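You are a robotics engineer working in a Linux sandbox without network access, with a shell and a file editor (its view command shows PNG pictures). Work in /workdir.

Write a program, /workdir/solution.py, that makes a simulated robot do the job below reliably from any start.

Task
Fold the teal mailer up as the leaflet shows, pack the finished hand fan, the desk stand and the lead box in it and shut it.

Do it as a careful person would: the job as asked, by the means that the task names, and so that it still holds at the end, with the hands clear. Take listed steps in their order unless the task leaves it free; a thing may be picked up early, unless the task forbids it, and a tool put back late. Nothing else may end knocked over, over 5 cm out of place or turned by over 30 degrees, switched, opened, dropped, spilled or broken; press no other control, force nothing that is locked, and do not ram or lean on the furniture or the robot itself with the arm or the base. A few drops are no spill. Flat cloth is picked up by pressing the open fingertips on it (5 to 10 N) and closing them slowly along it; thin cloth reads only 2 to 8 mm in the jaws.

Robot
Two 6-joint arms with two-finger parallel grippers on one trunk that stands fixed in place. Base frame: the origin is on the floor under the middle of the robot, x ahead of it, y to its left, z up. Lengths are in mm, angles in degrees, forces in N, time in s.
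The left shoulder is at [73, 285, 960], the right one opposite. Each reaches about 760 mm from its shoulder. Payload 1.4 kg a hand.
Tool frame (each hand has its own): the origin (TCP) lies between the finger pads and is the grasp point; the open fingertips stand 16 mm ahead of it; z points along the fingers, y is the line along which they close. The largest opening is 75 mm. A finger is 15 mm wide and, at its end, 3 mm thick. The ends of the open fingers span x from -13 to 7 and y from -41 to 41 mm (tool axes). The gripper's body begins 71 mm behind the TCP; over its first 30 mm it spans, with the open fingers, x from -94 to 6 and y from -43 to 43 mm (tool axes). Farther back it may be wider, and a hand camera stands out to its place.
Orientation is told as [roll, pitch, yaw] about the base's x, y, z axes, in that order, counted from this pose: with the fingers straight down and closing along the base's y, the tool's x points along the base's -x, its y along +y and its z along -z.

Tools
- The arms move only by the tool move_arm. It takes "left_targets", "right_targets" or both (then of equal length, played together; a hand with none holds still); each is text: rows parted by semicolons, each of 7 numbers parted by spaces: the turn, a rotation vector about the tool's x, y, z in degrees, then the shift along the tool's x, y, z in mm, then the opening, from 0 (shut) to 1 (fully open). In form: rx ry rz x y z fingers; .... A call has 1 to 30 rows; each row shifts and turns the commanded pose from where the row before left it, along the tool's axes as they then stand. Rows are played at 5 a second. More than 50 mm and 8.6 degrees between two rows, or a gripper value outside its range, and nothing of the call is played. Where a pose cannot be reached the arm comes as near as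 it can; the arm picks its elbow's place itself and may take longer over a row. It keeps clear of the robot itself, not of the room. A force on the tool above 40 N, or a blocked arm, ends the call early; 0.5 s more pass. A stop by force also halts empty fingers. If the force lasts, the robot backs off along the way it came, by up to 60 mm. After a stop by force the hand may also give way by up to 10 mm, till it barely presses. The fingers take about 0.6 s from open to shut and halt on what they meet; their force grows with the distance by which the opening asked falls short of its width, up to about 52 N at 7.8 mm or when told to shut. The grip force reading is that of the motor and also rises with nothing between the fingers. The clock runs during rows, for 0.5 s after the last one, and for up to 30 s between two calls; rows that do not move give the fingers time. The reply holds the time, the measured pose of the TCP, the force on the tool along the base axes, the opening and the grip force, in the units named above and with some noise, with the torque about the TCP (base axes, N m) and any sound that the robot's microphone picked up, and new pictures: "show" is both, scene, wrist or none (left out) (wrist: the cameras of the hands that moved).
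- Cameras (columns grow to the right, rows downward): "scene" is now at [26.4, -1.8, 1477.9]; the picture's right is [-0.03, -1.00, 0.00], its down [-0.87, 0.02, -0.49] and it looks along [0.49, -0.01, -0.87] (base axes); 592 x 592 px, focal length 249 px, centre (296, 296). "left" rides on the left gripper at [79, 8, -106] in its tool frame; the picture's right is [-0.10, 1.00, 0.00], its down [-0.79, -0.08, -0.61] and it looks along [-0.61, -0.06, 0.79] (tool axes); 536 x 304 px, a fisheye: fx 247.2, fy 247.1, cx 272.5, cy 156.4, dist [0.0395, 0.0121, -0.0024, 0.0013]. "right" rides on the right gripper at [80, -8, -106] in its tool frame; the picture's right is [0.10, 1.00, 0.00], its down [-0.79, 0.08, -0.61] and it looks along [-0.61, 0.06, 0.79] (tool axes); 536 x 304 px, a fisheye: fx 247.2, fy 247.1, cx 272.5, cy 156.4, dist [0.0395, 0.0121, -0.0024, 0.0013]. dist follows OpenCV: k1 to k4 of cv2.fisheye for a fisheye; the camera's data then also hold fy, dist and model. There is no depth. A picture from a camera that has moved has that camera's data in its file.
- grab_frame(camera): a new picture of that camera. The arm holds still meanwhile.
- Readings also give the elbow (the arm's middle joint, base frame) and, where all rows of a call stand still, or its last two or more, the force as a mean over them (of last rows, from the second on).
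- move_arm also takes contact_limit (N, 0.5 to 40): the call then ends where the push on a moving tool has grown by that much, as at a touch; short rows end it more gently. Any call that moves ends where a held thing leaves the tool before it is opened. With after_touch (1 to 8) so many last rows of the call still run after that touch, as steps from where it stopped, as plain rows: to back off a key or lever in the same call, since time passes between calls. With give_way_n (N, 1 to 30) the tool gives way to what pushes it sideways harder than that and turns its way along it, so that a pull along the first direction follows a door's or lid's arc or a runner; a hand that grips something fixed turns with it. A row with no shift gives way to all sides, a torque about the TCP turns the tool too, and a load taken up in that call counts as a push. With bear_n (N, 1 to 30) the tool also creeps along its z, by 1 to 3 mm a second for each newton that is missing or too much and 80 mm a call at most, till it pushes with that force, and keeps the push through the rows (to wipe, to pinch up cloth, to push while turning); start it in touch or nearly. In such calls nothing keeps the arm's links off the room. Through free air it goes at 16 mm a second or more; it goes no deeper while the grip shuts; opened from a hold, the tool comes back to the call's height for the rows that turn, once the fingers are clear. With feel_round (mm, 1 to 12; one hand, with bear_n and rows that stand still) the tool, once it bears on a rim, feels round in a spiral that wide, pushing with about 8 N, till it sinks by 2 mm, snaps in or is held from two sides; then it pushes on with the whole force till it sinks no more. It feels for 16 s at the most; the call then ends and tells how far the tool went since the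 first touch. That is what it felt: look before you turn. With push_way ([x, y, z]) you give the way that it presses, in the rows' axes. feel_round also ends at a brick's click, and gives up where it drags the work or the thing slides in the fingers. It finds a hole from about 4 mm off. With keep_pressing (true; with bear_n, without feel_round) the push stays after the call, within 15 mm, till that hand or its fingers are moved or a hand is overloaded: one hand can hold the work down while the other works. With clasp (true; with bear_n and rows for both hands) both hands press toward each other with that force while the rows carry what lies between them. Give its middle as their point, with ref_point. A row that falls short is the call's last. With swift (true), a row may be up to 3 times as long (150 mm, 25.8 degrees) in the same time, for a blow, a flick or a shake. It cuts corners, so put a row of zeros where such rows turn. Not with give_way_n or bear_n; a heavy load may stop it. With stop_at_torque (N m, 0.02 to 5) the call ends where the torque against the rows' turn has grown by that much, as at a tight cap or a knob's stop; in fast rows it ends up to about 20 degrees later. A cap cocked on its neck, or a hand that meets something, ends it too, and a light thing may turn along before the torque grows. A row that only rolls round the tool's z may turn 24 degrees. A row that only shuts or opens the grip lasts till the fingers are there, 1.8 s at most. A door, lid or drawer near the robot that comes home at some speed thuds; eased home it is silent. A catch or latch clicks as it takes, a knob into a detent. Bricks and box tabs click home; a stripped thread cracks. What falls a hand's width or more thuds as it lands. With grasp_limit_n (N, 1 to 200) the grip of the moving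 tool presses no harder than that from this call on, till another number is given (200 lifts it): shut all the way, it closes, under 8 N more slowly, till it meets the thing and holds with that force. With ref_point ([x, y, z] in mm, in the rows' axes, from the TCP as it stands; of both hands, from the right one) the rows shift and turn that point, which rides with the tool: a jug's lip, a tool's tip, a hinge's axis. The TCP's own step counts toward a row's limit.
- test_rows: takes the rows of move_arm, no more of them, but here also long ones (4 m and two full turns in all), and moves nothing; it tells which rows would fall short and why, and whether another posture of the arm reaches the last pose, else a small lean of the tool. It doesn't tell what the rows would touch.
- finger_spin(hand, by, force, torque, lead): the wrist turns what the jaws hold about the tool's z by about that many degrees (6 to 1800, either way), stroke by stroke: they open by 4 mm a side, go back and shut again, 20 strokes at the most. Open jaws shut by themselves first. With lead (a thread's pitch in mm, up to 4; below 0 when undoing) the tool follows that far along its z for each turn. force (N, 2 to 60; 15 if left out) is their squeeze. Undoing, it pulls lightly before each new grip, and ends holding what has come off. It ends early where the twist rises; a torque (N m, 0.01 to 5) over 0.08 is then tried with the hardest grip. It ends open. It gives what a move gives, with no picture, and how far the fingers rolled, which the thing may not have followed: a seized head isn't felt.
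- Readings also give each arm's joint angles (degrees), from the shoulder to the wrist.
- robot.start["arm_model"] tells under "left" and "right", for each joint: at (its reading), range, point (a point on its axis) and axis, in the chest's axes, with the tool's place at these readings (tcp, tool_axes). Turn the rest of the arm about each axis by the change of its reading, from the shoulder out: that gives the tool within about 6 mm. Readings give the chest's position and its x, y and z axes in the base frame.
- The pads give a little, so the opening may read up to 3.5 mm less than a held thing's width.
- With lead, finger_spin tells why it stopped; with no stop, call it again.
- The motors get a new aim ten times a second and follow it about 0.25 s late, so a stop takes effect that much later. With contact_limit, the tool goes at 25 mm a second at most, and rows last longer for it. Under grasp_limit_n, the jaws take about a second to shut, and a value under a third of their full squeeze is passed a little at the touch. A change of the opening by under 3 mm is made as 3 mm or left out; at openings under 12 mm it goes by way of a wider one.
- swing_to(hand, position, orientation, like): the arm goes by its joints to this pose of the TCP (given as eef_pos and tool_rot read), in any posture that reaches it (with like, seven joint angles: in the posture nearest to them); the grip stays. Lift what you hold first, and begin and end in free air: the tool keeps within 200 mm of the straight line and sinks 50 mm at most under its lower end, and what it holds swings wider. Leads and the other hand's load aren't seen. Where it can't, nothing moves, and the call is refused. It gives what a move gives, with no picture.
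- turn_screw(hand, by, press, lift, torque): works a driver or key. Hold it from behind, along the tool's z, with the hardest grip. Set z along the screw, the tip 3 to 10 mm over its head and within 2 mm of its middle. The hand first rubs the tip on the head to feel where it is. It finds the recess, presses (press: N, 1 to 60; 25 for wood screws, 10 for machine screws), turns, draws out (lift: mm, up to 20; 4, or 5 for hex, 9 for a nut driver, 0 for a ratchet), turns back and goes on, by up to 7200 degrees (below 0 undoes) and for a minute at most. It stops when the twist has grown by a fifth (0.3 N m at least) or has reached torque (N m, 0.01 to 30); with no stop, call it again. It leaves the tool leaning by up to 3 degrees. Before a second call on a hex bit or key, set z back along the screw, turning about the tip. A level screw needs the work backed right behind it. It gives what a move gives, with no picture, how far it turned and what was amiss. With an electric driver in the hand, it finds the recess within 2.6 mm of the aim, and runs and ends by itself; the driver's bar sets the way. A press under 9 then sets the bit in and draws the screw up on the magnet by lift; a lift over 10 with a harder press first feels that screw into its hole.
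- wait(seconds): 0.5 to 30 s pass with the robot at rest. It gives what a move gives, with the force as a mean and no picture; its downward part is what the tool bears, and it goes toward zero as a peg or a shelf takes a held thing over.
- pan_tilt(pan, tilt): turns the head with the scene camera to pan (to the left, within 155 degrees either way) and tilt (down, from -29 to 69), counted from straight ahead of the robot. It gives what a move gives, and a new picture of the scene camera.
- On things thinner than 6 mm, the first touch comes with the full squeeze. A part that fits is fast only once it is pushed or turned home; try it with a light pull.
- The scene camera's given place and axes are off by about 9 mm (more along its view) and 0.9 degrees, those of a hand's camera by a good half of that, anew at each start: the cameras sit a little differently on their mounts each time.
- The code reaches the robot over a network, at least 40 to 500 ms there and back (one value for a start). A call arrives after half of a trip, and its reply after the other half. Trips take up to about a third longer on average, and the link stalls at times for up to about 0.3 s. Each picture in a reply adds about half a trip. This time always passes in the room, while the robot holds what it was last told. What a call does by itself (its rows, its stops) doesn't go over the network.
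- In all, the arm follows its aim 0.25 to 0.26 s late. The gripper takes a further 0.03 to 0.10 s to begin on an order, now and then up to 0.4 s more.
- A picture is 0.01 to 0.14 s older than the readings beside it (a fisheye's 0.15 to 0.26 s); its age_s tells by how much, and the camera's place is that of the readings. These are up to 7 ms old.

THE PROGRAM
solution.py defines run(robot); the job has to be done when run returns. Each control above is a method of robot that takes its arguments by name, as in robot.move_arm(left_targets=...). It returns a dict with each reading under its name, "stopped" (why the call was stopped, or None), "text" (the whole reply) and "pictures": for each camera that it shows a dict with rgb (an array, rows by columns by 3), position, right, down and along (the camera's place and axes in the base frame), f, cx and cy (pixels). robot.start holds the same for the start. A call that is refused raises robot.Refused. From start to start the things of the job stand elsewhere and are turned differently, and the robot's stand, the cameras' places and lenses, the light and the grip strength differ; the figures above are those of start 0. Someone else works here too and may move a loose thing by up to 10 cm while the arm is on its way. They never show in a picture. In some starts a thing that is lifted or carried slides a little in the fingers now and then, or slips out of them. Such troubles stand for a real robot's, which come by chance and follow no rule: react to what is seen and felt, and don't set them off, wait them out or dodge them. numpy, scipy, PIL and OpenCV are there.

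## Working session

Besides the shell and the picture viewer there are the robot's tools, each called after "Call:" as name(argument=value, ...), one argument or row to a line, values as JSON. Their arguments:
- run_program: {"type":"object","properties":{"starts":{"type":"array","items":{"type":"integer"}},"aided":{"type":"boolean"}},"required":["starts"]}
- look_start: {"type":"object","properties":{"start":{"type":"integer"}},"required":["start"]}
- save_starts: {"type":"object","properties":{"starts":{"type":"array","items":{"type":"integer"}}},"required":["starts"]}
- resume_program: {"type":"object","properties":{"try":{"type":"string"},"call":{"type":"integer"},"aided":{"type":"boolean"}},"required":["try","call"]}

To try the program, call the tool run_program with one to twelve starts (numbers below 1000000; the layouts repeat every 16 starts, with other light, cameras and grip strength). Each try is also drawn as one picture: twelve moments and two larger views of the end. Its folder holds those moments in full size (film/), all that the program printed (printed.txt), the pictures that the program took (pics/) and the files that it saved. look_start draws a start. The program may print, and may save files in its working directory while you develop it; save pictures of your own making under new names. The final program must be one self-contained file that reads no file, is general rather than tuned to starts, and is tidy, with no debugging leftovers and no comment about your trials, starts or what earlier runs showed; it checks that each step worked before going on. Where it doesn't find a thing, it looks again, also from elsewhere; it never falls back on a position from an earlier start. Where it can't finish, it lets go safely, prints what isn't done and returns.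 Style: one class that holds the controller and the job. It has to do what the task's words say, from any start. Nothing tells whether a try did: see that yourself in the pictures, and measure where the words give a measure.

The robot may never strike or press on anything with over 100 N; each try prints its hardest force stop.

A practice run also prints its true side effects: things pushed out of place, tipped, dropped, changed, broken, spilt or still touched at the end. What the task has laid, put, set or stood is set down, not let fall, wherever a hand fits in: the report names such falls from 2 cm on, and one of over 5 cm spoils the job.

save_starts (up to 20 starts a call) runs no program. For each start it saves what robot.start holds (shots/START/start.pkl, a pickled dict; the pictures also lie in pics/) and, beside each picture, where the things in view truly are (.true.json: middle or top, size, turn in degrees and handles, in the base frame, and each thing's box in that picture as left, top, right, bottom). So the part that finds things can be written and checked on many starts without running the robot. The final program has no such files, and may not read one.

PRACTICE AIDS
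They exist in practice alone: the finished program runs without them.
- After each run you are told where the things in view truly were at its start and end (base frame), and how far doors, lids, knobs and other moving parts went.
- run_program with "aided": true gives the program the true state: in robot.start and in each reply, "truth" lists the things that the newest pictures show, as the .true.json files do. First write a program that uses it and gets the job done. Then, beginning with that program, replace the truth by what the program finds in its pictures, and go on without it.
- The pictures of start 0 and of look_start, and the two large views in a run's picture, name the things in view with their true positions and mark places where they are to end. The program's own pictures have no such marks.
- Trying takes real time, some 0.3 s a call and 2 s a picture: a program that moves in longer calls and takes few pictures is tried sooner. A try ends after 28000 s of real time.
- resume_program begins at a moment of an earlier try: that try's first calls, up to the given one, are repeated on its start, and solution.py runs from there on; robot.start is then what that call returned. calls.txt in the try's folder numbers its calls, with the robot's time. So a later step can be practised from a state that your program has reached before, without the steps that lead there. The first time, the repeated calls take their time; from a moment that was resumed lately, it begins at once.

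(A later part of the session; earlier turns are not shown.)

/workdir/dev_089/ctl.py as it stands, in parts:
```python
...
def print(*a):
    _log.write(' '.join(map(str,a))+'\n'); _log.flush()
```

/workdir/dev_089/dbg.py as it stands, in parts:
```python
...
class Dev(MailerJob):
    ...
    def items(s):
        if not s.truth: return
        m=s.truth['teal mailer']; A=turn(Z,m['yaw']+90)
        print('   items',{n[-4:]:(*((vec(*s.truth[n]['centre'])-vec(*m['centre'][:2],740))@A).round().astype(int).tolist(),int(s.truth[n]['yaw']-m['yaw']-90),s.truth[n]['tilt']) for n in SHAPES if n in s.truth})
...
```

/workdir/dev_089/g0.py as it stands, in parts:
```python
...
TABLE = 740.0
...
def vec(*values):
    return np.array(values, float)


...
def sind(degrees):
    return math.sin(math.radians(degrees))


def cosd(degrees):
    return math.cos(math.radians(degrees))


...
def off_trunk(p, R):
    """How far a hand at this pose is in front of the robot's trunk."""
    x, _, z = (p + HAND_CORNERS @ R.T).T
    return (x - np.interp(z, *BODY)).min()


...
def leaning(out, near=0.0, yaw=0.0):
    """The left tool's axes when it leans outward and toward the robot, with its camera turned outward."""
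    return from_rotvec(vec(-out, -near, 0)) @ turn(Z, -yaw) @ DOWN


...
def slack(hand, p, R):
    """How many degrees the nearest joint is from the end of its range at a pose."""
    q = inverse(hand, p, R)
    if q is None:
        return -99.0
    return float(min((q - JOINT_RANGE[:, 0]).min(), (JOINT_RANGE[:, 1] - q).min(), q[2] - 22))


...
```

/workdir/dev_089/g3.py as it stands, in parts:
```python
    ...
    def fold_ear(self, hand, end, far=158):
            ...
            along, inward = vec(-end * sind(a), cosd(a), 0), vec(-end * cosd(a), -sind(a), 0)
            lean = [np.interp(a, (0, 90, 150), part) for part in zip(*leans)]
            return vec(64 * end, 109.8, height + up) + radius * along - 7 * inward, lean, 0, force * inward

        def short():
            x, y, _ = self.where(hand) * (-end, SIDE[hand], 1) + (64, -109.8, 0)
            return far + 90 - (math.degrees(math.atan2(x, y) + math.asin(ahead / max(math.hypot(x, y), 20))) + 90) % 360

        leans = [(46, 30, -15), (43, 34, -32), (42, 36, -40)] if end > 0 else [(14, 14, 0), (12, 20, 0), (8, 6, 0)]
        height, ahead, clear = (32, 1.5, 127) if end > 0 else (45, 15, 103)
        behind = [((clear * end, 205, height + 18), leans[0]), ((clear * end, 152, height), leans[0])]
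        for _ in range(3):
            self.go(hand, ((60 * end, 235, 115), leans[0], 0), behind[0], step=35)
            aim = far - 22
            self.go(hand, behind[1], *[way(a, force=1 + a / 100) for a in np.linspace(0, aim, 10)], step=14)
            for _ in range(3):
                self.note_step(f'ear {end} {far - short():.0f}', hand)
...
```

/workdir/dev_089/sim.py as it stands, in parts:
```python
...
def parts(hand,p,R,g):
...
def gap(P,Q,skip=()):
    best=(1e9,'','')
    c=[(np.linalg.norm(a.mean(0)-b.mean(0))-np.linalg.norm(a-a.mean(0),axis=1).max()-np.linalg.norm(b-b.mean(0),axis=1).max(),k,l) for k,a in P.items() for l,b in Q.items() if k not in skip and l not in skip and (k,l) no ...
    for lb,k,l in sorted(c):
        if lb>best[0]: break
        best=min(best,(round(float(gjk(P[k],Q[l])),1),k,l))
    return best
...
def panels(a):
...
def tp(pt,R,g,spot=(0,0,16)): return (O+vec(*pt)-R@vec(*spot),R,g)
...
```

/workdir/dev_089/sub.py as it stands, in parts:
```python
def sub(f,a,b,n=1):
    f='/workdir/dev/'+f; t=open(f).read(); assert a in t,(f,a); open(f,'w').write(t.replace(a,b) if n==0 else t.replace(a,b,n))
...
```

```bash
cd /workdir; sed -n 30,125p runs/089_start29/log.txt | cut -c1-190
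```

```text
== MARK prepare call 113 t 190.9
  locate[115] d= [ 1.6 -0.7] 0.7 q 0.95 0.04  | box 378 106 742 5 0  
[126] pried: r [ 206.7 -150.1   23.7] e=[ 0.7  2.2 -1. ] r=8.1 F=[-1.  -8.1 -0.8] o=75.0
[127] left: r [ 207.4 -165.8   19.3] e=[ 1.4  2.8 -2.4] r=6.8 F=[ 5.4  2.2 -1.2] o=74.7
[133] scooped: r [ 206.4 -150.1   18.7] e=[  0.4 -19.4 -13.5] r=7.0 F=[-3.6 -5.5 -0.7] o=30.1
[136] pinch: r [ 209.  -126.8   35.1] e=[  3.  -12.   12.7] r=2.7 F=[-1.7 -5.8  6.3] o=2.8
  locate[139] d= [2.  0.6] 0.1 q 0.95 0.05  | box 377 117 742 9 0 rwing=52 
[145] bw 64: r [ 121.6 -131.9  139.7] e=[ 7.3 -9.4  4.7] r=3.0 F=[ 2.  -1.4  1.7] o=3.4
  locate[148] d= [ 2.7 -0.4] 0.1 q 0.91 0.03 back=19-4 lid=0+3 right_wing=30+1 | box 382 115 742 10 0 bw=19 rwing=30 
[152] wing again: r [ 182.6 -111.6   54.7] e=[-7.8  2.2  5.8] r=17.1 F=[2.4 1.1 0.7] o=2.2
[153] bw 54 at 60 -2.0: r [ 137.3 -111.2  116.9] e=[2.4 3.4 8.2] r=1.1 F=[ 5.4  2.  -0.5] o=2.2
[154] bw 72 at 73 -2.0: r [ 106.1 -113.6  131.8] e=[5.6 1.8 7.3] r=1.9 F=[ 4.9  0.3 -0.4] o=2.2
[155] bw 90 at 89 -1.7: r [  66.3 -115.   136.6] e=[2.9 0.7 6.6] r=3.6 F=[ 4.  -0.5  0.2] o=2.2
[156] held: r [  65.1 -115.   136.5] e=[1.6 0.7 6.5] r=3.5 F=[ 3.6 -0.4  0.8] o=1.9
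[157] back: r [ 147.5 -117.9  102. ] e=[ 2.1 -3.7  0.8] r=1.5 F=[-3.2 -1.2  1.8] o=2.2
  locate[159] d= [ 2.4 -0.2] -0.1 q 0.9 0.03 back=19+15 lid=4-2 right_wing=16+4 | box 376 108 742 8 0 l=4 rwing=16 
  locate[161] d= [ 2.4 -0.1] -0.1 q 0.9 0.03 back=34-2 lid=4-1 right_wing=16+4 | box 376 108 742 8 0 bw=34 l=4 rwing=16 
[165] wing again: r [ 151.4 -114.1   77.7] e=[-5.7  1.5  6.1] r=18.0 F=[-3.2 -0.6  2.9] o=2.2
[166] bw 68 at 73 -2.0: r [ 103.9 -107.5  124.1] e=[ 1.4  8.4 15.3] r=3.4 F=[6.  0.3 0.9] o=1.9
[167] bw 92 at 90 -1.3: r [  63.2 -112.8  125.3] e=[4.2 3.6 9.8] r=3.4 F=[ 5.3 -2.3  1.9] o=1.9
[168] bw 116 at 116 -1.3: r [   8.  -115.4  112.1] e=[-6.1  1.   7.6] r=3.5 F=[ 2.9 -4.4  3. ] o=2.2
[169] bw 140 at 140 -1.3: r [ -34.5 -112.8   80.9] e=[-11.9   3.5   4.4] r=3.6 F=[-4.5 -5.5 11.9] o=2.2
[170] bw 158 at 152 0.9: r [ -47.7 -112.1   57.1] e=[-6.3  4.1 10.5] r=4.5 F=[-4.1 -5.9 12.5] o=2.2
[172] held: r [ -56.9 -113.2   43.9] e=[-13.3   3.    2.8] r=4.4 F=[-2.1 -2.1 12.7] o=2.2
[173] back: r [  60.2 -111.5  125.9] e=[-3.2  5.  10.3] r=3.8 F=[-2.6 -0.1  1.5] o=1.9
  locate[174] d= [5.  0.9] 1.1 q 0.91 0.05 back=34+49 lid=5+2 | box 368 110 747 5 3 lbe=-14 lfe=3 low=3 l=5 rbe=-14 rwing=-3 
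== MARK back wall call 174 t 335.2
[176] tipped: r [ 152.7 -113.4   78.6] e=[0.6 1.7 0.3] r=1.5 F=[-4.3 -0.1  0.4] o=1.9
  locate[177] d= [ 3.7 -1.8] 1.0 q 0.93 0.04 floor=39+1 back=71+1 | box 362 94 787 5 39 bw=71 lbe=-3 l=2 rbe=-10 rwing=27 
[180] front pinch: l [-49.8  61.1 114.4] e=[ 6.8 -0.4  5.1] r=2.2 F=[-2.2  1.  -0.9] o=2.2
  locate[183] d= [-0.1 -0.5] -0.4 q 0.74 0.04 back=73+2 right_wing=5+3 | box 351 98 741 5 0 bw=73 fw=89 lbe=-8 l=3 rwing=5 
[183] down: l [-63.9  58.6  29.8] e=[ 1.6  5.3 -5.6] r=1.7 F=[-2.2 -0.9  4.2] o=2.2
[186] fw 90: l [-67.1  58.6  30. ] e=[-3.8  0.1  0.1] r=1.3 F=[ 0.8 -0.3  3.1] o=2.2
  locate[189] d= [ 0.2 -0.6] 0.4 q 0.76 0.03  | box 367 99 741 0 0 bw=74 fw=90 lbe=-8 l=3 rwing=5 
== MARK fold_walls call 190 t 374.4
[192] ear 1 136: r [ 33.8 -80.5  37.7] e=[5.4 2.5 5.7] r=1.9 F=[-2.  -1.7  0.9] o=0.0
[193] ear 1 157: r [ 46.9 -73.6  34.9] e=[ 7.2 -1.2  2.9] r=1.7 F=[-1.2 -1.9  1.5] o=0.0
[194] ear 1: r [ 47.2 -73.2  34.1] e=[ 7.5 -0.7  2.1] r=1.8 F=[-2.4 -1.   0.7] o=0.0
[195] ear left: r [   2.  -182.4   95.7] e=[2.  2.6 0.7] r=1.8 F=[ 0.4 -0.7 -1.1] o=0.0
[197] ear -1 153: r [-32.6 -81.8  41.7] e=[-4.2  1.2 -3.3] r=0.4 F=[-0.1 -3.6  0.8] o=0.0
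[198] ear -1 162: r [-38.7 -79.9  41.3] e=[-7.6 -0.1 -3.7] r=1.3 F=[-2.2 -3.5 -0.7] o=0.0
[199] ear -1: r [-40.2 -79.6  41.2] e=[-9.1  0.2 -3.8] r=1.7 F=[-1.7 -3.6 -0.6] o=0.0
[200] ear left: r [   0.8 -185.6   92.4] e=[ 0.8 -0.6 -2.6] r=1.3 F=[2.5 1.3 0. ] o=0.0
  grip says [361.5 100.3 740. ] -0.8
  locate[203] d= [ 1.2 -0.6] -0.9 q 0.8 0.03 back=74+3 lid=4-2 right_wing=5-2 | box 368 100 741 1 0 bw=74 fw=70 lbe=-8 l=4 rwing=5 
[208] wing again: r [  87.5 -117.8  116.8] e=[-0.7 -1.3  1.1] r=0.6 F=[ 1.7 -1.5  0.9] o=1.9
[210] dress: r [  47.5 -115.8  120.3] e=[2.7 0.6 3.7] r=1.0 F=[ 3.9  0.  -0.6] o=1.9
  locate[213] d= [ 1.8 -1.4] -0.2 q 0.77 0.04 back=89+2 lid=5-1 | box 369 102 741 1 0 bw=89 fw=70 lbe=-8 l=5 
[213] dressed: r [  -5.2 -281.4  118.1] e=[-0.1 -0.2 -1.9] r=0.5 F=[-0.7 -0.7  0.5] o=0.0
[216] under: r [ -36.2 -228.    13.2] e=[-1.2  0.   1.2] r=0.7 F=[ 1.6 -0.7  0.9] o=0.0
[217] lowered: r [ -31.  -227.5   17.6] e=[ 4.  -5.5 -4.4] r=1.7 F=[ 1.9 -2.9 -2.1] o=0.0
[218] 65: r [ -26.2 -143.1  107.8] e=[-4.2 -0.3 -2.3] r=0.5 F=[-1.1 -1.5 -1.9] o=0.0
  grip says [381.1 103.6 740. ] 1.8
[221] 90: r [-32.7 -93.7  91.1] e=[-11.6   0.8  -2.7] r=2.5 F=[-3.6 -2.8  2. ] o=38.1
[222] over: r [-29.3 -96.3  69. ] e=[-6.   5.6 -8.9] r=2.5 F=[-2.4 -2.6  1.7] o=75.0
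[223] astride: r [ -30.  -108.7   48.6] e=[-7.  -4.3 -7. ] r=2.0 F=[1.4 3.8 1.9] o=71.0
  # 224 stopped in row 7 (right hand): the held thing left the tool; 
[225] closing: r [ -23.4 -106.2   24.6] e=[1.8 1.6 0.6] r=0.8 F=[-0.  -0.1 -0.8] o=15.2
[226] squeezed: r [ -25.  -110.4   24. ] e=[-3.  -0.4 -0. ] r=0.9 F=[1.7 2.1 3.6] o=8.4
  # 228 heard: click, click
[228] pressed 13 2: r [ -29.  -114.     6.7] e=[ -7.   -4.  -17.2] r=1.0 F=[ 0.5  3.3 15.5] o=9.6
[229] relaxed: r [ -25.9 -110.9    8. ] e=[3.1 3.2 1.2] r=0.9 F=[-0.8  2.5  6.2] o=8.4
== MARK first side call 229 t 465.7
  grip says [379.3 103.5 740. ] 1.2
[231] handed over: r [ -24.5 -111.5    6.5] e=[-1.5 -0.4 -1.5] r=0.3 F=[-3.4 -0.4  9.7] o=8.4
[233] ear 1 129: l [28.8 83.5 35.2] e=[0.4 0.4 3.2] r=1.2 F=[-1.5  1.1  1.4] o=0.0
[234] ear 1 151: l [43.1 74.8 34.4] e=[3.4 2.3 2.4] r=1.2 F=[-2.7  1.5  0.4] o=0.0
[235] ear 1 160: l [48.9 73.2 35.1] e=[4.7 3.3 3.1] r=1.5 F=[-1.9  1.2  2.1] o=0.0
[236] ear 1: l [47.5 72.2 33.1] e=[3.3 2.3 1.1] r=0.7 F=[-1.6  0.4  1. ] o=0.0
[237] ear left: l [ -0.1 183.1  97.3] e=[-0.1 -1.9  2.3] r=1.0 F=[-0.  -0.2 -1.3] o=0.0
  # 239 the left forearm leant on something, up to 11 N
[239] ear -1 123: l [-5.4 89.2 55.3] e=[23.   6.2 10.3] r=4.8 F=[-1.2  3.9  1.8] o=0.0
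  # 240 the left forearm leant on something, up to 16 N
[240] ear -1 128: l [-5.5 82.7 60.7] e=[34.3 10.3 15.7] r=7.3 F=[-0.1  5.2  1.5] o=0.0
  # 241 the left forearm leant on something, up to 17 N
[241] ear -1 140: l [-16.9  77.7  60.6] e=[37.  11.3 15.6] r=8.0 F=[2.9 4.2 2.3] o=0.0
  # 242 the left forearm leant on something, up to 17 N
  # 243 the left forearm leant on something, up to 17 N
[243] ear -1: l [-27.8  77.7  58.4] e=[40.4 12.2 13.4] r=8.7 F=[4.1 4.3 1.2] o=0.0
  # 244 the left forearm leant on something, up to 16 N
[244] ear left: l [ -2.1 188.5  93.4] e=[-2.1  3.5 -1.6] r=1.9 F=[-1.5 -0.9 -0.1] o=0.0
[247] under: l [-37.8 230.5   8.9] e=[-2.8  2.5 -3.1] r=0.9 F=[ 1.6  1.2 -1.7] o=0.0
[248] lowered: l [-33.4 227.5  16.8] e=[ 1.6  5.5 -5.2] r=1.5 F=[ 2.1  2.7 -1.8] o=0.0
[249] 65: l [-22.7 143.7 108.9] e=[-0.7  0.9 -1.2] r=0.4 F=[1.3 3.3 0.1] o=0.0
  grip says [382.2  98.9 740. ] 0.1
[252] 90: l [-24.9  90.7  93.8] e=[-3.8 -3.9 -0. ] r=1.7 F=[-3.   1.2  1.8] o=38.1
[253] over: l [-23.8  97.2  73.2] e=[-0.6 -4.8 -4.7] r=1.7 F=[-1.9  0.6  0.9] o=75.0
[254] astride: l [-26.6 107.8  51.9] e=[-3.6  3.3 -3.7] r=1.0 F=[-1.  -1.9  4. ] o=71.0
  # 255 stopped in row 7 (left hand): the held thing left the tool; 
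[256] closing: l [-23.8 104.7  26. ] e=[ 2.5 -1.   0.6] r=0.9 F=[ 0.1  1.1 -0.2] o=16.1
[257] squeezed: l [-25.3 109.1  24.9] e=[-3.3 -0.9  0.9] r=1.1 F=[-2.2 -2.   8.7] o=8.4
  # 259 heard: click, click
[259] pressed 13 2: l [-26.9 112.   20.9] e=[-4.9  2.  -4. ] r=0.4 F=[ 1.2 -2.4 20.1] o=9.3
[260] relaxed: l [-25.4 109.4  23.3] e=[ 1.4 -2.7  2.4] r=0.6 F=[-0.  -2.1  3.6] o=8.7
  grip says [382.4  98.6 740. ] -0.1
  locate[265] d= [ 1.3 -1.6] -0.7 q 0.94 0.05  | box 383 95 741 0 0 lbe=90 liw=99 low=90 lwt=80 rbe=90 riw=95 row=90 rwt=84  tabl=105.9,0.7 tabr=105.8,0.3
```

View /workdir/runs/089_start29/film/06_481s.png

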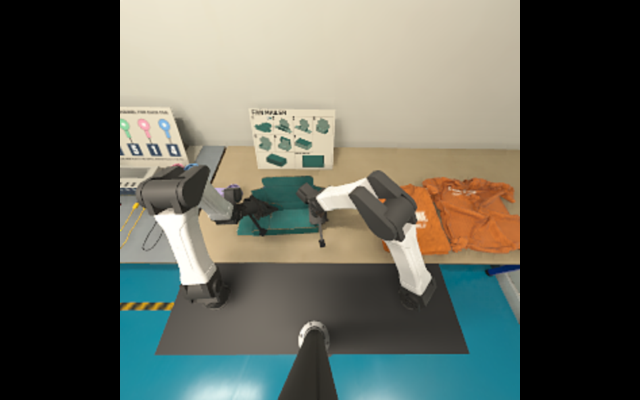

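```bash
cd /workdir; cat > /tmp/fe.py <<'E'
exec(open('/workdir/dev/sim.py').read())
def path(leans,height=45,ahead=15,end=-1):
    out=[]
    def way(a,radius=44,up=0):
        along, inward = vec(-end * sind(a), cosd(a), 0), vec(-end * cosd(a), -sind(a), 0)
        lean = [np.interp(a, (0, 90, 150), part) for part in zip(*leans)]
        return vec(64 * end, 109.8, height + up) + radius * along - 7 * inward, lean
    out.append(('start',vec(-60,235,115),leans[0]))
    out.append(('b0',vec(-103,205,height+18),leans[0])); out.append(('b1',vec(-103,152,height),leans[0]))
    for a in (0,30,45,60,75,90,105,120,140,160,178): out.append((a,*way(a)))
    out.append(('90up',*way(90,up=15)))
    p,l=way(90,up=15)
    for t in (.33,.66,1): out.append((f'out{t}',p+t*(vec(0,185,95)-p),np.array(l)+t*(vec(25,24,0)-l)))
    return out
def check(leans,ang,org=(382,100),verbose=True,**k):
    global O
    O=vec(*org,TABLE)
    pan={n:v+O for n,v in panels(ang).items()}
    for name,p,lean in path(leans,**k):
        R=leaning(*lean); P=parts('left',*tp(p,R,0))
        g1=gap(P,{n:pan[n] for n in ('lid','llw','tf','bw')})
        g2=gap({n:v for n,v in P.items() if n not in('f+','f-')},{n:pan[n] for n in ('fw','lfe','lbe')})
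        pp,RR,_=tp(p,R,0)
        print(name,np.round(lean),g1,g2,'trunk',round(off_trunk(pp,RR)),'slack',round(slack('left',pp,RR)))
if __name__=='__main__':
    ang=dict(fw=90,bw=91,lid=4,llw=3,lbe=90,lfe=90)
    check([(14,14,0),(12,20,0),(8,6,0)],ang)
E
python3 /tmp/fe.py; grep -n "def way" -A12 dev/g2.py | head -40
```

```text
start [14 14  0] (83.7, 'f-root', 'llw') (157.6, 'f-root', 'lfe') trunk 86 slack 48
b0 [14 14  0] (84.5, 'f-root', 'llw') (105.1, 'f-root', 'lfe') trunk 43 slack 30
b1 [14 14  0] (79.3, 'f-root', 'llw') (50.8, 'f-root', 'fw') trunk 41 slack 26
0 [14. 14.  0.] (47.4, 'f-root', 'llw') (50.7, 'f-root', 'lfe') trunk 73 slack 33
30 [13. 16.  0.] (27.4, 'f-root', 'llw') (49.1, 'f-root', 'lfe') trunk 75 slack 36
45 [13. 17.  0.] (18.6, 'f-root', 'llw') (46.1, 'f-root', 'lfe') trunk 75 slack 38
60 [13. 18.  0.] (11.6, 'f+root', 'llw') (42.3, 'f-root', 'lfe') trunk 72 slack 38
75 [12. 19.  0.] (6.8, 'f+root', 'llw') (38.9, 'f-root', 'lfe') trunk 67 slack 39
90 [12. 20.  0.] (4.8, 'f+root', 'llw') (37.0, 'f-root', 'lfe') trunk 60 slack 39
105 [11. 16.  0.] (0.0, 'f+root', 'llw') (35.8, 'f+root', 'lfe') trunk 102 slack 44
120 [10. 13.  0.] (0.0, 'f+root', 'llw') (33.9, 'f+root', 'lbe') trunk 125 slack 48
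140 [9. 8. 0.] (0.0, 'm5', 'tf') (32.2, 'f+root', 'lfe') trunk 125 slack 52
160 [8. 6. 0.] (0.0, 'm5', 'tf') (32.5, 'f+root', 'lfe') trunk 117 slack 53
178 [8. 6. 0.] (0.0, 'm5', 'tf') (33.4, 'f+root', 'fw') trunk 104 slack 50
90up [12. 20.  0.] (3.5, 'f+root', 'llw') (51.3, 'f-root', 'lfe') trunk 117 slack 40
out0.33 [16. 21.  0.] (0.0, 'f-root', 'llw') (69.6, 'f-root', 'lbe') trunk 122 slack 41
out0.66 [21. 23.  0.] (11.5, 'f-root', 'llw') (91.3, 'f-root', 'lbe') trunk 127 slack 42
out1 [25. 24.  0.] (36.9, 'f-root', 'llw') (116.8, 'f-root', 'lbe') trunk 133 slack 46
4:    def way(self, hand, point, lean, opening=None, push=(0, 0, 0), spot=TIP):
5-        """A waypoint that is told as for the left hand, and mirrored for the right one.
6-
7-        The lean is (outward, toward the robot, camera turned outward); the spot of the tool
8-        comes to the point.
9-        """
10-        mirror = vec(1, SIDE[hand], 1)
11-        R = lean if np.ndim(lean) == 2 else leaning(*lean)
12-        return self.at(mirror * point, R * mirror * mirror[:, None], opening, mirror * push, mirror * spot)
13-
14-    def go(self, hand, *points, **options):
15-        return self.move(**{hand: [self.way(hand, *point) for point in points]}, **options)
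16-
--
41:        def way(a, push, beyond=0.0):
42-            return vec(206, 101.7, 0) + (56.3 + beyond) * vec(0, cosd(a), sind(a)), lean, 1, push, OUTER_TIP
43-
44-        self.land(hand, way(0, 0, 8)[0], lean, 1, OUTER_TIP, 1.5)
45-        self.go(hand, way(0, -2.5 * Z, 5), way(0, -force * Y - 2.5 * Z), step=4)
46-        self.go(hand, *[way(a, -force * (1 - a / 90) * Y + Z * min(a / 8, 1.5)) for a in np.linspace(0, 26, 9)[1:]], step=4)
47-        self.call('wait', seconds=1)
48-        self.note_step('pried', hand, OUTER_TIP)
49-        self.go(hand, way(22, -0.4 * force * Y), way(18, (0, 0, 0), 14), step=6)
50-        self.note_step('left', hand, OUTER_TIP)
51-        self.go(hand, ((206, 170, 58), lean, 1, (0, 0, 0), OUTER_TIP))
52-
53-    def scoop_wing(self, hand, lean):
--
55:        def way(a, push, radius):
56-            return vec(206, 101.7, 0) + radius * vec(0, cosd(a), sind(a)), lean, 0.4, push, (0, 15, 16)
57-
58-        self.land(hand, way(0, 0, 65)[0], lean, 0.4, (0, 15, 16), 1.5)
59-        self.go(hand, way(0, -2 * Z, 59), way(0, -5 * Y - 2 * Z, 54), step=4)
60-        self.go(hand, *[way(a, (a / 14 - 5) * Y + Z * min(a / 8, 1.5), 54 - a / 4.5) for a in np.linspace(0, 48, 9)[1:]], step=4)
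61-        self.note_step('scooped', hand, (0, 15, 16))
62-
63-    def carry(self, x, y, yaw, grip):
64-        """Slide the mailer to a place with both hands, which are on it at the given waypoints."""
65-        def spots():
66-            return np.array([self.to_base(self.where(hand))[:2] for hand in HANDS])
```

```bash
cd /workdir; grep -h "^survey" runs/08[5-9]*/log.txt | sort | uniq -c | sort -k3 | head -40; cat > /tmp/fe2.py <<'E'
exec(open('/tmp/fe.py').read().replace("__name__=='__main__'","0"))
ang=dict(fw=90,bw=92,lid=5,llw=5,lbe=90,lfe=90)
for leans in ([(14,14,0),(12,27,0),(8,17,0)],[(14,14,15),(12,24,25),(8,16,25)],[(14,14,0),(12,24,-20),(8,16,-20)]):
    print(leans); check(leans,ang,org=(372,100))
E
python3 /tmp/fe2.py; grep -n "def on_front_wall" -A14 dev/g2.py; grep -n "def survey" -A50 dev/g6.py
```

```text
      3 survey [385.  45. 740.] 708.0
      1 survey [385.  45. 740.] 712.0
      1 survey [385.  45. 740.] 756.0
      2 survey [385.  45. 740.] 760.0
      2 survey [385.  45. 740.] 764.0
      2 survey [385.  52. 740.] 704.0
      2 survey [385.  52. 740.] 760.0
      1 survey [385.  56. 740.] 704.0
      1 survey [385.  56. 740.] 708.0
      1 survey [385.  56. 740.] 712.0
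      2 survey [385. -45. 740.] 656.0
      3 survey [385. -45. 740.] 660.0
      2 survey [385. -45. 740.] 664.0
      2 survey [385. -45. 740.] 708.0
      1 survey [385. -45. 740.] 764.0
      3 survey [385. -45. 740.] 812.0
      1 survey [385. 100. 740.] 708.0
      1 survey [385. 100. 740.] 712.0
      1 survey [385. 100. 740.] 764.0
[(14, 14, 0), (12, 27, 0), (8, 17, 0)]
start [14 14  0] (81.8, 'f-root', 'llw') (157.6, 'f-root', 'lfe') trunk 76 slack 46
b0 [14 14  0] (78.6, 'f-root', 'llw') (105.1, 'f-root', 'lfe') trunk 33 slack 28
b1 [14 14  0] (73.6, 'f-root', 'llw') (50.8, 'f-root', 'fw') trunk 31 slack 24
0 [14. 14.  0.] (41.8, 'f-root', 'llw') (50.7, 'f-root', 'lfe') trunk 63 slack 31
30 [13. 18.  0.] (25.2, 'f-root', 'llw') (49.6, 'f-root', 'lfe') trunk 39 slack 31
45 [13. 20.  0.] (18.2, 'f-root', 'llw') (46.4, 'f-root', 'lfe') trunk 25 slack 31
60 [13. 23.  0.] (13.0, 'f+root', 'llw') (42.1, 'f-root', 'lfe') trunk 31 slack 31
75 [12. 25.  0.] (10.1, 'f+root', 'llw') (38.0, 'f-root', 'lfe') trunk 35 slack 30
90 [12. 27.  0.] (10.0, 'f+root', 'llw') (35.4, 'f-root', 'lfe') trunk 35 slack 29
105 [11. 24.  0.] (5.9, 'f+root', 'llw') (33.8, 'f+root', 'lfe') trunk 38 slack 32
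120 [10. 22.  0.] (1.5, 'm5', 'tf') (32.1, 'f+root', 'lfe') trunk 39 slack 35
140 [ 9. 19.  0.] (0.0, 'm5', 'tf') (31.3, 'f+root', 'lfe') trunk 59 slack 38
160 [ 8. 17.  0.] (0.3, 'm5', 'tf') (33.8, 'f+root', 'lfe') trunk 67 slack 39
178 [ 8. 17.  0.] (13.6, 'm5', 'tf') (30.6, 'f+root', 'fw') trunk 54 slack 36
90up [12. 27.  0.] (8.2, 'f+root', 'llw') (50.1, 'f-root', 'lfe') trunk 35 slack 30
out0.33 [16. 26.  0.] (4.3, 'f-root', 'llw') (69.1, 'f-root', 'lfe') trunk 90 slack 33
out0.66 [21. 25.  0.] (11.2, 'f-root', 'llw') (92.6, 'f-root', 'lbe') trunk 114 slack 37
out1 [25. 24.  0.] (35.6, 'f-root', 'llw') (117.2, 'f-root', 'lbe') trunk 123 slack 44
[(14, 14, 15), (12, 24, 25), (8, 16, 25)]
start [14 14 15] (73.5, 'f-root', 'llw') (151.8, 'f-root', 'lfe') trunk 80 slack 45
b0 [14 14 15] (83.0, 'f-root', 'llw') (97.6, 'f-root', 'fw') trunk 37 slack 27
b1 [14 14 15] (71.2, 'f+root', 'llw') (45.8, 'f-root', 'fw') trunk 12 slack 23
0 [14. 14. 15.] (41.0, 'f+root', 'llw') (44.6, 'f-root', 'lfe') trunk 44 slack 30
30 [13. 17. 18.] (21.6, 'f+root', 'llw') (42.1, 'f-root', 'lfe') trunk 31 slack 32
45 [13. 19. 20.] (11.6, 'f+root', 'llw') (38.7, 'f-root', 'lfe') trunk 35 slack 33
60 [13. 21. 22.] (4.8, 'f+root', 'llw') (36.0, 'f-root', 'lfe') trunk 42 slack 33
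75 [12. 22. 23.] (2.1, 'plate', 'llw') (33.9, 'f-root', 'lfe') trunk 47 slack 33
90 [12. 24. 25.] (3.1, 'plate', 'llw') (33.6, 'f-root', 'lfe') trunk 50 slack 32
105 [11. 22. 25.] (0.4, 'plate', 'llw') (34.6, 'f-root', 'lfe') trunk 52 slack 35
120 [10. 20. 25.] (0.0, 'm5', 'tf') (35.5, 'f+root', 'lfe') trunk 52 slack 38
140 [ 9. 17. 25.] (0.0, 'm5', 'tf') (36.8, 'f+root', 'lfe') trunk 70 slack 41
160 [ 8. 16. 25.] (1.9, 'm5', 'tf') (34.8, 'f-root', 'fw') trunk 75 slack 41
178 [ 8. 16. 25.] (15.4, 'm5', 'tf') (31.2, 'f-root', 'fw') trunk 62 slack 38
90up [12. 24. 25.] (1.3, 'plate', 'llw') (48.5, 'f-root', 'lfe') trunk 56 slack 33
out0.33 [16. 24. 17.] (0.0, 'f+root', 'llw') (66.3, 'f-root', 'lfe') trunk 92 slack 35
out0.66 [21. 24.  8.] (10.8, 'f-root', 'llw') (90.5, 'f-root', 'lbe') trunk 118 slack 38
out1 [25. 24.  0.] (35.6, 'f-root', 'llw') (117.2, 'f-root', 'lbe') trunk 123 slack 44
[(14, 14, 0), (12, 24, -20), (8, 16, -20)]
start [14 14  0] (81.8, 'f-root', 'llw') (157.6, 'f-root', 'lfe') trunk 76 slack 46
b0 [14 14  0] (78.6, 'f-root', 'llw') (105.1, 'f-root', 'lfe') trunk 33 slack 28
b1 [14 14  0] (73.6, 'f-root', 'llw') (50.8, 'f-root', 'fw') trunk 31 slack 24
0 [14. 14.  0.] (41.8, 'f-root', 'llw') (50.7, 'f-root', 'lfe') trunk 63 slack 31
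30 [13. 17. -7.] (21.3, 'f-root', 'llw') (52.3, 'f-root', 'lfe') trunk 63 slack 32
45 [ 13.  19. -10.] (12.5, 'f-root', 'llw') (49.5, 'f-root', 'lfe') trunk 62 slack 33
60 [ 13.  21. -13.] (6.0, 'f-root', 'llw') (45.4, 'f-root', 'lfe') trunk 59 slack 33
75 [ 12.  22. -17.] (2.5, 'f-root', 'llw') (41.4, 'f-root', 'lfe') trunk 55 slack 32
90 [ 12.  24. -20.] (2.1, 'f-root', 'llw') (37.8, 'f-root', 'lfe') trunk 48 slack 31
105 [ 11.  22. -20.] (0.0, 'f-root', 'llw') (33.9, 'f+root', 'lfe') trunk 71 slack 34
120 [ 10.  20. -20.] (0.5, 'f-root', 'llw') (29.9, 'f+root', 'lfe') trunk 90 slack 36
140 [  9.  17. -20.] (0.0, 'm5', 'tf') (26.5, 'f+root', 'lfe') trunk 105 slack 38
160 [  8.  16. -20.] (0.7, 'm5', 'tf') (25.3, 'f+root', 'lfe') trunk 96 slack 38
178 [  8.  16. -20.] (13.0, 'm5', 'tf') (26.7, 'f+root', 'fw') trunk 82 slack 35
90up [ 12.  24. -20.] (0.3, 'f-root', 'llw') (51.5, 'f-root', 'lfe') trunk 106 slack 32
out0.33 [ 16.  24. -13.] (0.0, 'f-root', 'llw') (72.0, 'f-root', 'lfe') trunk 110 slack 35
out0.66 [21. 24. -7.] (13.9, 'f-root', 'llw') (93.7, 'f-root', 'lbe') trunk 115 slack 39
out1 [25. 24.  0.] (35.6, 'f-root', 'llw') (117.2, 'f-root', 'lbe') trunk 123 slack 44
139:    def on_front_wall(wall, opening=0.0, push=(0, 0, 0), back=0.0, tilt=0.0, flat=0.0):
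140-        """The waypoint of a hand that has the front wall, with the floor tilted up about the back wall's crease."""
141-        R = turn(Y, tilt + wall - 90) @ leaning(33, 0, 90)
142-        point = vec(64, 0, 1.5) + turn(Y, tilt) @ (vec(-128, 68, 0) + 44 * vec(-cosd(wall - flat), 0, sind(wall - flat)))
143-        return point - back * R[:, 2], R, opening, push, (0, 0, 4)
144-
145-    def pinch(self, point, *hands, widest=6):
146-        """Shut the fingers at a waypoint, and tell whether card is between them."""
147-        self.move(**{hand: [self.way(hand, *point)] * 4 for hand in hands}, grasp_limit_n=200)
148-        if min(self.reading[hand + '_grasp_force'] for hand in hands) < 15:
149-            self.call('wait', seconds=1)
150-        return all(1 < self.reading[hand + '_opening'] < widest for hand in hands)
151-
152-    def take_wing(self, hand):
153-        """Pry up one of the lid's wings and pinch it."""
62:    def survey(self):
63-        """Map the free part of the table, choose where to fold, and find the three things."""
64-        picture = self.shot('scene')
65-        blank = grown(self.covered(picture, self.mailer()), 3)
66-        self.other_teal = grown((picture['card'][0] > 0.3) & ~blank, 2) & ~blank
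67-        bare = self.ground_map(picture, picture['table'] | blank | grown(picture['lilac'][0] > 0.5, 3))
68-        _, parts = cv2.connectedComponents(grown(grown(grown(bare, 2), -6), 4).astype(np.uint8))
69-        row, column = ((self.origin - GROUND[0, 0])[:2] / CELL).astype(int)
70-        self.free = parts == parts[row, column]
71-        xs, ys = GROUND[:, 0, 0], GROUND[0, :, 1]
72-        taken = self.free[np.abs(xs - self.origin[0] - 80) < 100].mean(0) < 0.8
73-        y = ys[taken & (ys < self.origin[1])].max(initial=-700) + 400
74-        self.first, y = ('left', -45) if y < -30 else ('right', np.clip(y, 45, 100))
75-        taken = self.free[:, np.abs(ys - y) < 110].mean(1) < 0.8
76-        self.far = xs[taken & (xs > self.origin[0])].min(initial=1000)
77-        self.work = vec(385, y, TABLE)
78-        self.debug('survey', self.work, self.far)
79-        for name in SHAPES:
80-            if not self.spot(name, picture, self.free):
81-                self.search(name)
82-        if self.brightness(picture, STAND) > self.brightness(picture, LEAD_BOX):
83-            self.places[STAND], self.places[LEAD_BOX] = self.places[LEAD_BOX], self.places[STAND]
84-            for name in (STAND, LEAD_BOX):
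85-                self.refit(name, picture)
86-
87-    def brightness(self, picture, name):
88-        return picture['bright'][self.covered(picture, self.thing(name))].mean()
89-
90-    def others(self, name):
91-        return [solid for other in self.places if other != name for solid in self.thing(other)]
92-
93-    def refit(self, name, picture, *guesses):
94-        """Fit a thing's place to a picture; tells whether it is there."""
95-        def pose(x):
96-            return vec(*x[:2], TABLE), turn(Z, x[2])
97-
98-        front = self.mailer()[1:2] if self.angles.get('front') else []
99-        ignore = grown(self.covered(picture, self.others(name) + front), 2 if picture['name'] == 'scene' else 8)
100-        fits = [fit_shape(picture, 'lilac', lambda x: placed(SHAPES[name], *pose(x)), np.r_[place[:2], to_rotvec(axes)[2]],
101-                          vec(12, 12, 15), ignore) for place, axes in guesses or [self.places[name]]]
102-        x, shown, belied = min(fits, key=lambda fit: fit[2] / (fit[1] + 0.1))
103-        self.spotted(name, picture, x, shown, belied)
104-        if shown < 0.3 or belied > 0.45 * shown:
105-            return False
106-        self.places[name] = pose(x)
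107-        return True
108-
109-    def spot(self, name, picture, region):
110-        """Look for a thing anywhere in a region of the table."""
111-        lilac = (picture['lilac'][0] > 0.5) & ~grown(self.covered(picture, self.others(name)), 3)
112-        score, place, yaw = best_match(self.ground_map(picture, lilac, 18) & region, SHAPES[name], range(-180, 180, 10))
```

```bash
cd /workdir; cat > /tmp/fe2.py <<'E'
exec(open('/tmp/fe.py').read().replace("__name__=='__main__'","0"))
ang=dict(fw=90,bw=92,lid=5,llw=5,lbe=90,lfe=90)
for leans,org in (([(14,14,0),(20,28,0),(26,16,0)],(375,100)),([(14,14,0),(20,28,0),(26,16,0)],(375,-45)),([(16,14,0),(18,30,0),(22,20,0)],(375,100))):
    print(leans); check(leans,ang,org=org)
E
python3 /tmp/fe2.py; grep -h "ear -1" runs/089*/log.txt | cut -c1-100 | awk '{print $2,$3,$4}' | sort | uniq -c | sort -k4 -n | tr '\n' ';'
```

```text
[(14, 14, 0), (20, 28, 0), (26, 16, 0)]
start [14 14  0] (81.8, 'f-root', 'llw') (157.6, 'f-root', 'lfe') trunk 79 slack 46
b0 [14 14  0] (78.6, 'f-root', 'llw') (105.1, 'f-root', 'lfe') trunk 36 slack 29
b1 [14 14  0] (73.6, 'f-root', 'llw') (50.8, 'f-root', 'fw') trunk 34 slack 24
0 [14. 14.  0.] (41.8, 'f-root', 'llw') (50.7, 'f-root', 'lfe') trunk 66 slack 31
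30 [16. 19.  0.] (25.7, 'f-root', 'llw') (51.3, 'f-root', 'lfe') trunk 33 slack 32
45 [17. 21.  0.] (19.1, 'f-root', 'llw') (48.9, 'f-root', 'lfe') trunk 28 slack 31
60 [18. 23.  0.] (14.2, 'f-root', 'llw') (44.9, 'f-root', 'lfe') trunk 34 slack 31
75 [19. 26.  0.] (11.6, 'f+root', 'llw') (40.4, 'f-root', 'lfe') trunk 37 slack 29
90 [20. 28.  0.] (11.6, 'f+root', 'llw') (36.6, 'f-root', 'lfe') trunk 38 slack 27
105 [22. 25.  0.] (6.1, 'f+root', 'llw') (33.6, 'f+root', 'lfe') trunk 42 slack 31
120 [23. 22.  0.] (4.1, 'f+root', 'llw') (29.7, 'f+root', 'lfe') trunk 43 slack 33
140 [25. 18.  0.] (7.6, 'f+root', 'llw') (23.6, 'f+root', 'lfe') trunk 40 slack 35
160 [26. 16.  0.] (15.1, 'm5', 'tf') (21.2, 'f+root', 'lfe') trunk 40 slack 35
178 [26. 16.  0.] (21.9, 'm5', 'tf') (21.3, 'f+root', 'fw') trunk 27 slack 32
90up [20. 28.  0.] (9.8, 'f+root', 'llw') (50.7, 'f-root', 'lfe') trunk 38 slack 29
out0.33 [22. 27.  0.] (6.4, 'f-root', 'llw') (71.0, 'f-root', 'lfe') trunk 72 slack 33
out0.66 [23. 25.  0.] (13.6, 'f-root', 'llw') (93.8, 'f-root', 'lbe') trunk 117 slack 38
out1 [25. 24.  0.] (35.6, 'f-root', 'llw') (117.2, 'f-root', 'lbe') trunk 126 slack 44
[(14, 14, 0), (20, 28, 0), (26, 16, 0)]
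start [14 14  0] (81.8, 'f-root', 'llw') (157.6, 'f-root', 'lfe') trunk 79 slack 43
b0 [14 14  0] (78.6, 'f-root', 'llw') (105.1, 'f-root', 'lfe') trunk 36 slack 29
b1 [14 14  0] (73.6, 'f-root', 'llw') (50.8, 'f-root', 'fw') trunk 34 slack 33
0 [14. 14.  0.] (41.8, 'f-root', 'llw') (50.7, 'f-root', 'lfe') trunk 66 slack 39
30 [16. 19.  0.] (25.7, 'f-root', 'llw') (51.3, 'f-root', 'lfe') trunk 33 slack 39
45 [17. 21.  0.] (19.1, 'f-root', 'llw') (48.9, 'f-root', 'lfe') trunk 28 slack 39
60 [18. 23.  0.] (14.2, 'f-root', 'llw') (44.9, 'f-root', 'lfe') trunk 34 slack 39
75 [19. 26.  0.] (11.6, 'f+root', 'llw') (40.4, 'f-root', 'lfe') trunk 37 slack 38
90 [20. 28.  0.] (11.6, 'f+root', 'llw') (36.6, 'f-root', 'lfe') trunk 38 slack 38
105 [22. 25.  0.] (6.1, 'f+root', 'llw') (33.6, 'f+root', 'lfe') trunk 42 slack 41
120 [23. 22.  0.] (4.1, 'f+root', 'llw') (29.7, 'f+root', 'lfe') trunk 43 slack 44
140 [25. 18.  0.] (7.6, 'f+root', 'llw') (23.6, 'f+root', 'lfe') trunk 40 slack 47
160 [26. 16.  0.] (12.9, 'm5', 'tf') (21.2, 'f+root', 'lfe') trunk 40 slack 47
178 [26. 16.  0.] (22.5, 'm5', 'tf') (21.3, 'f+root', 'fw') trunk 27 slack 45
90up [20. 28.  0.] (9.8, 'f+root', 'llw') (50.7, 'f-root', 'lfe') trunk 38 slack 39
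out0.33 [22. 27.  0.] (6.4, 'f-root', 'llw') (71.0, 'f-root', 'lfe') trunk 72 slack 39
out0.66 [23. 25.  0.] (13.6, 'f-root', 'llw') (93.8, 'f-root', 'lbe') trunk 117 slack 40
out1 [25. 24.  0.] (35.6, 'f-root', 'llw') (117.2, 'f-root', 'lbe') trunk 126 slack 42
[(16, 14, 0), (18, 30, 0), (22, 20, 0)]
start [16 14  0] (84.3, 'f-root', 'llw') (158.8, 'f-root', 'lfe') trunk 79 slack 47
b0 [16 14  0] (79.9, 'f-root', 'llw') (106.4, 'f-root', 'lfe') trunk 36 slack 29
b1 [16 14  0] (73.6, 'f-root', 'llw') (52.0, 'f-root', 'fw') trunk 30 slack 24
0 [16. 14.  0.] (41.8, 'f-root', 'llw') (52.0, 'f-root', 'lfe') trunk 62 slack 31
30 [17. 19.  0.] (26.8, 'f-root', 'llw') (51.9, 'f-root', 'lfe') trunk 23 slack 31
45 [17. 22.  0.] (20.6, 'f-root', 'llw') (49.0, 'f-root', 'lfe') trunk 27 slack 30
60 [17. 25.  0.] (16.3, 'f-root', 'llw') (44.6, 'f-root', 'lfe') trunk 32 slack 29
75 [18. 27.  0.] (14.2, 'f+root', 'llw') (39.7, 'f-root', 'lfe') trunk 35 slack 27
90 [18. 30.  0.] (14.9, 'f+root', 'llw') (35.9, 'f-root', 'lfe') trunk 36 slack 25
105 [19. 28.  0.] (10.0, 'f+root', 'llw') (33.0, 'f+root', 'lfe') trunk 39 slack 28
120 [20. 25.  0.] (8.8, 'f+root', 'llw') (29.6, 'f+root', 'lfe') trunk 39 slack 30
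140 [21. 22.  0.] (12.9, 'f+root', 'llw') (25.0, 'f+root', 'lfe') trunk 35 slack 32
160 [22. 20.  0.] (18.3, 'm5', 'tf') (24.6, 'f+root', 'lfe') trunk 25 slack 31
178 [22. 20.  0.] (29.0, 'm5', 'tf') (23.1, 'f+root', 'fw') trunk 12 slack 28
90up [18. 30.  0.] (13.0, 'f+root', 'llw') (50.2, 'f-root', 'lfe') trunk 36 slack 27
out0.33 [20. 28.  0.] (8.6, 'f-root', 'llw') (70.2, 'f-root', 'lfe') trunk 60 slack 31
out0.66 [23. 26.  0.] (14.0, 'f-root', 'llw') (93.9, 'f-root', 'lbe') trunk 117 slack 37
out1 [25. 24.  0.] (35.6, 'f-root', 'llw') (117.2, 'f-root', 'lbe') trunk 126 slack 44
     11 ear -1: l;     11 ear -1: r;      1 ear -1 123:;      1 ear -1 128:;      1 ear -1 140:;      1 ear -1 148:;      1 ear -1 150:;      3 ear -1 151:;      4 ear -1 152:;      7 ear -1 153:;      4 ear -1 154:;      1 ear -1 156:;      2 ear -1 161:;      4 ear -1 162:;      4 ear -1 163:;      5 ear -1 164:;      2 ear -1 165:;      3 ear -1 167:;
```

```bash
cd /workdir; python3 - <<'E'
exec(open('/workdir/dev/sub.py').read())
sub('g3.py','[(14, 14, 0), (12, 20, 0), (8, 6, 0)]','[(14, 14, 0), (20, 28, 0), (24, 18, 0)]') if 0 else None
print(open('/workdir/dev/sub.py').read())
E
cat > /tmp/ro.py <<'E'
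exec(open('/workdir/dev/sim.py').read())
import sys
def run(near,ang,org):
    global O
    O=vec(*org,TABLE)
    pan={n:v+O for n,v in panels(ang).items()}
    def way(outer, top, lean, opening=0.0, reach=43.0, force=0.0, off=3.0):
        angles = outer + top * vec(0, 0.5, 1)
        along = np.array([vec(0, cosd(a), sind(a)) for a in angles])
        normal = np.cross(X, along[2])
        point = vec(-22, 113.3, 1.5) + vec(65, 6.7, reach) @ along - off * normal
        return point, (lean, near, 0), opening, (0, -37.5 * opening, 16)
    W=[way(45,18,50,off=6),way(65,28,42),way(82,38,32),way(90,55,18,.5),way(90,75,2,.9),way(90,95,-12,1),way(90,110,-12,1),way(90,122,-10,.95)]
    W+=[(vec(-22,y,z),(lean,near,0),o,(0,0,16)) for y,z,lean,o in ((103, 32, -9, 0.8), (104, 29, -7, 0.62), (106, 26, -4, 0.42), (108, 24, -2, 0.22),(110,24,0,.11),(110,6,0,.11))]
    for p,l,o,spot in W:
        R=leaning(*l); T=tp(p,R,o,spot); P=parts('left',*T)
        print(np.round(p),l,gap(P,{n:pan[n] for n in ('lid','llw','tf','bw')}),gap({'m5':P['m5'],'l4':P['l4']},{n:pan[n] for n in ('lid','llw','tf')}),'trunk',round(off_trunk(T[0],R)),'slack',round(slack('left',T[0],R)))
for near in (18,23):
    print(near); run(near,dict(fw=90,bw=92,lid=5,llw=5),(378,45))
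E
python3 /tmp/ro.py; grep -B6 -A3 leant runs/085_start0/log.txt | cut -c1-170
```

```text
def sub(f,a,b,n=1):
    f='/workdir/dev/'+f; t=open(f).read(); assert a in t,(f,a); open(f,'w').write(t.replace(a,b) if n==0 else t.replace(a,b,n))
def cut(f,a,b,new):
    f='/workdir/dev/'+f; t=open(f).read(); i=t.index(a); j=t.index(b,i+1) if b else len(t); open(f,'w').write(t[:i]+new+t[j:])

18
[-22. 188.  88.] (50, 18, 0) (66.7, 'f-root', 'llw') (163.7, 'm5', 'llw') trunk 110 slack 35
[-22. 143. 110.] (42, 18, 0) (26.8, 'f-root', 'llw') (124.9, 'm5', 'llw') trunk 117 slack 42
[-22. 102. 111.] (32, 18, 0) (7.3, 'f+root', 'llw') (82.1, 'm5', 'tf') trunk 115 slack 43
[-22.  77. 100.] (18, 18, 0) (0.0, 'f+root', 'llw') (38.2, 'm5', 'tf') trunk 115 slack 47
[-22.  68.  86.] (2, 18, 0) (0.0, 'f-root', 'lid') (16.9, 'm5', 'tf') trunk 114 slack 53
[-22.  65.  70.] (-12, 18, 0) (0.0, 'f+root', 'llw') (0.0, 'm5', 'tf') trunk 112 slack 52
[-22.  66.  58.] (-12, 18, 0) (0.0, 'f+root', 'llw') (0.0, 'm5', 'tf') trunk 112 slack 55
[-22.  69.  50.] (-10, 18, 0) (0.0, 'f+root', 'llw') (0.0, 'm5', 'tf') trunk 113 slack 57
[-22. 103.  32.] (-9, 18, 0) (0.0, 'm5', 'tf') (0.0, 'm5', 'tf') trunk 51 slack 55
[-22. 104.  29.] (-7, 18, 0) (0.0, 'm5', 'tf') (0.0, 'm5', 'tf') trunk 51 slack 53
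[-22. 106.  26.] (-4, 18, 0) (0.0, 'm5', 'tf') (0.0, 'm5', 'tf') trunk 50 slack 51
[-22. 108.  24.] (-2, 18, 0) (0.0, 'm5', 'tf') (0.0, 'm5', 'tf') trunk 50 slack 49
[-22. 110.  24.] (0, 18, 0) (0.0, 'm5', 'tf') (0.0, 'm5', 'tf') trunk 50 slack 48
[-22. 110.   6.] (0, 18, 0) (0.0, 'm5', 'lid') (0.0, 'm5', 'lid') trunk 50 slack 47
23
[-22. 188.  88.] (50, 23, 0) (70.3, 'f-root', 'llw') (168.1, 'm5', 'llw') trunk 59 slack 34
[-22. 143. 110.] (42, 23, 0) (33.7, 'f-root', 'llw') (131.1, 'm5', 'llw') trunk 111 slack 36
[-22. 102. 111.] (32, 23, 0) (15.0, 'f+root', 'llw') (87.5, 'm5', 'tf') trunk 109 slack 37
[-22.  77. 100.] (18, 23, 0) (4.5, 'f-root', 'tf') (46.7, 'm5', 'tf') trunk 109 slack 41
[-22.  68.  86.] (2, 23, 0) (6.1, 'f-root', 'lid') (27.2, 'm5', 'tf') trunk 107 slack 48
[-22.  65.  70.] (-12, 23, 0) (7.4, 'f-root', 'lid') (9.9, 'm5', 'tf') trunk 105 slack 55
[-22.  66.  58.] (-12, 23, 0) (5.0, 'm5', 'tf') (5.0, 'm5', 'tf') trunk 105 slack 54
[-22.  69.  50.] (-10, 23, 0) (3.7, 'm5', 'tf') (3.7, 'm5', 'tf') trunk 65 slack 52
[-22. 103.  32.] (-9, 23, 0) (4.4, 'm5', 'tf') (4.4, 'm5', 'tf') trunk 44 slack 50
[-22. 104.  29.] (-7, 23, 0) (4.5, 'm5', 'tf') (4.5, 'm5', 'tf') trunk 44 slack 48
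[-22. 106.  26.] (-4, 23, 0) (4.7, 'm5', 'tf') (4.7, 'm5', 'tf') trunk 44 slack 46
[-22. 108.  24.] (-2, 23, 0) (4.4, 'm5', 'tf') (4.4, 'm5', 'tf') trunk 44 slack 44
[-22. 110.  24.] (0, 23, 0) (4.0, 'm5', 'tf') (4.0, 'm5', 'tf') trunk 44 slack 42
[-22. 110.   6.] (0, 23, 0) (6.2, 'm5', 'tf') (6.2, 'm5', 'tf') trunk 44 slack 42
[253 394s] under: l [-37.3 227.   11.3] e=[-2.3 -1.  -0.7] r=0.7 F=[ 1.6  1.2 -2.2] o=0.0 | box 379 -58 758 -2 6 bw=87 fw=69 lbe=86 lfe=92 rbe=-7 row=2 rwt=3 
[256 396s] lowered: l [-32.7 224.7  18.2] e=[ 2.3  2.7 -3.8] r=0.8 F=[ 2.1  1.8 -2.1] o=0.0 | box 376 -58 741 -2 0 bw=86 fw=70 lbe=86 lfe=92 liw=5 low=10 lwt=6 rbe=-7 
[258 399s] 65: l [-25.8 141.9 108.8] e=[-3.8 -0.9 -1.3] r=0.7 F=[-1.2  1.2 -2.2] o=0.0 | box 377 -58 741 -3 0 bw=86 fw=70 lbe=87 lfe=92 liw=6 lwing=-2 low=68 lwt=7 
  grip says [377.2 -57.2 740. ] -2.5
[262 404s] 90: l [-29.1  93.2  92. ] e=[-8.  -1.3 -1.9] r=2.1 F=[-2.5  2.9  1.6] o=38.0 | box 377 -58 741 -3 0 bw=86 fw=90 lbe=91 lfe=92 liw=13 lwing=-2 low=90 l=6 rbe=-7
[265 406s] over: l [-28.2  95.4  70.8] e=[-5.  -6.6 -7.1] r=2.3 F=[-2.1  2.2  2. ] o=74.9 | box 377 -58 741 -3 0 bw=86 fw=90 lbe=89 lfe=92 liw=11 lwing=-2 low=85 lwt=93 l
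  # 266 the left forearm leant on something, up to 4 N
[268 408s] astride: l [-28.9 108.   51.1] e=[-6.   3.5 -4.5] r=1.8 F=[ 0.8 -3.4  2.2] o=70.9 | box 377 -57 741 -3 0 bw=86 fw=90 lbe=89 liw=46 lwing=-2 low=87 lwt=83 l=6 r
  # 269 stopped in row 7 (left hand): the held thing left the tool; 
[272 413s] closing: l [-22.5 106.9  26. ] e=[ 1.8 -1.5  0.6] r=0.8 F=[0.4 0.  0.5] o=15.9 | box 377 -58 741 -3 0 bw=86 fw=90 lbe=90 lfe=92 liw=100 lwing=-2 low=90 lwt=72 
```

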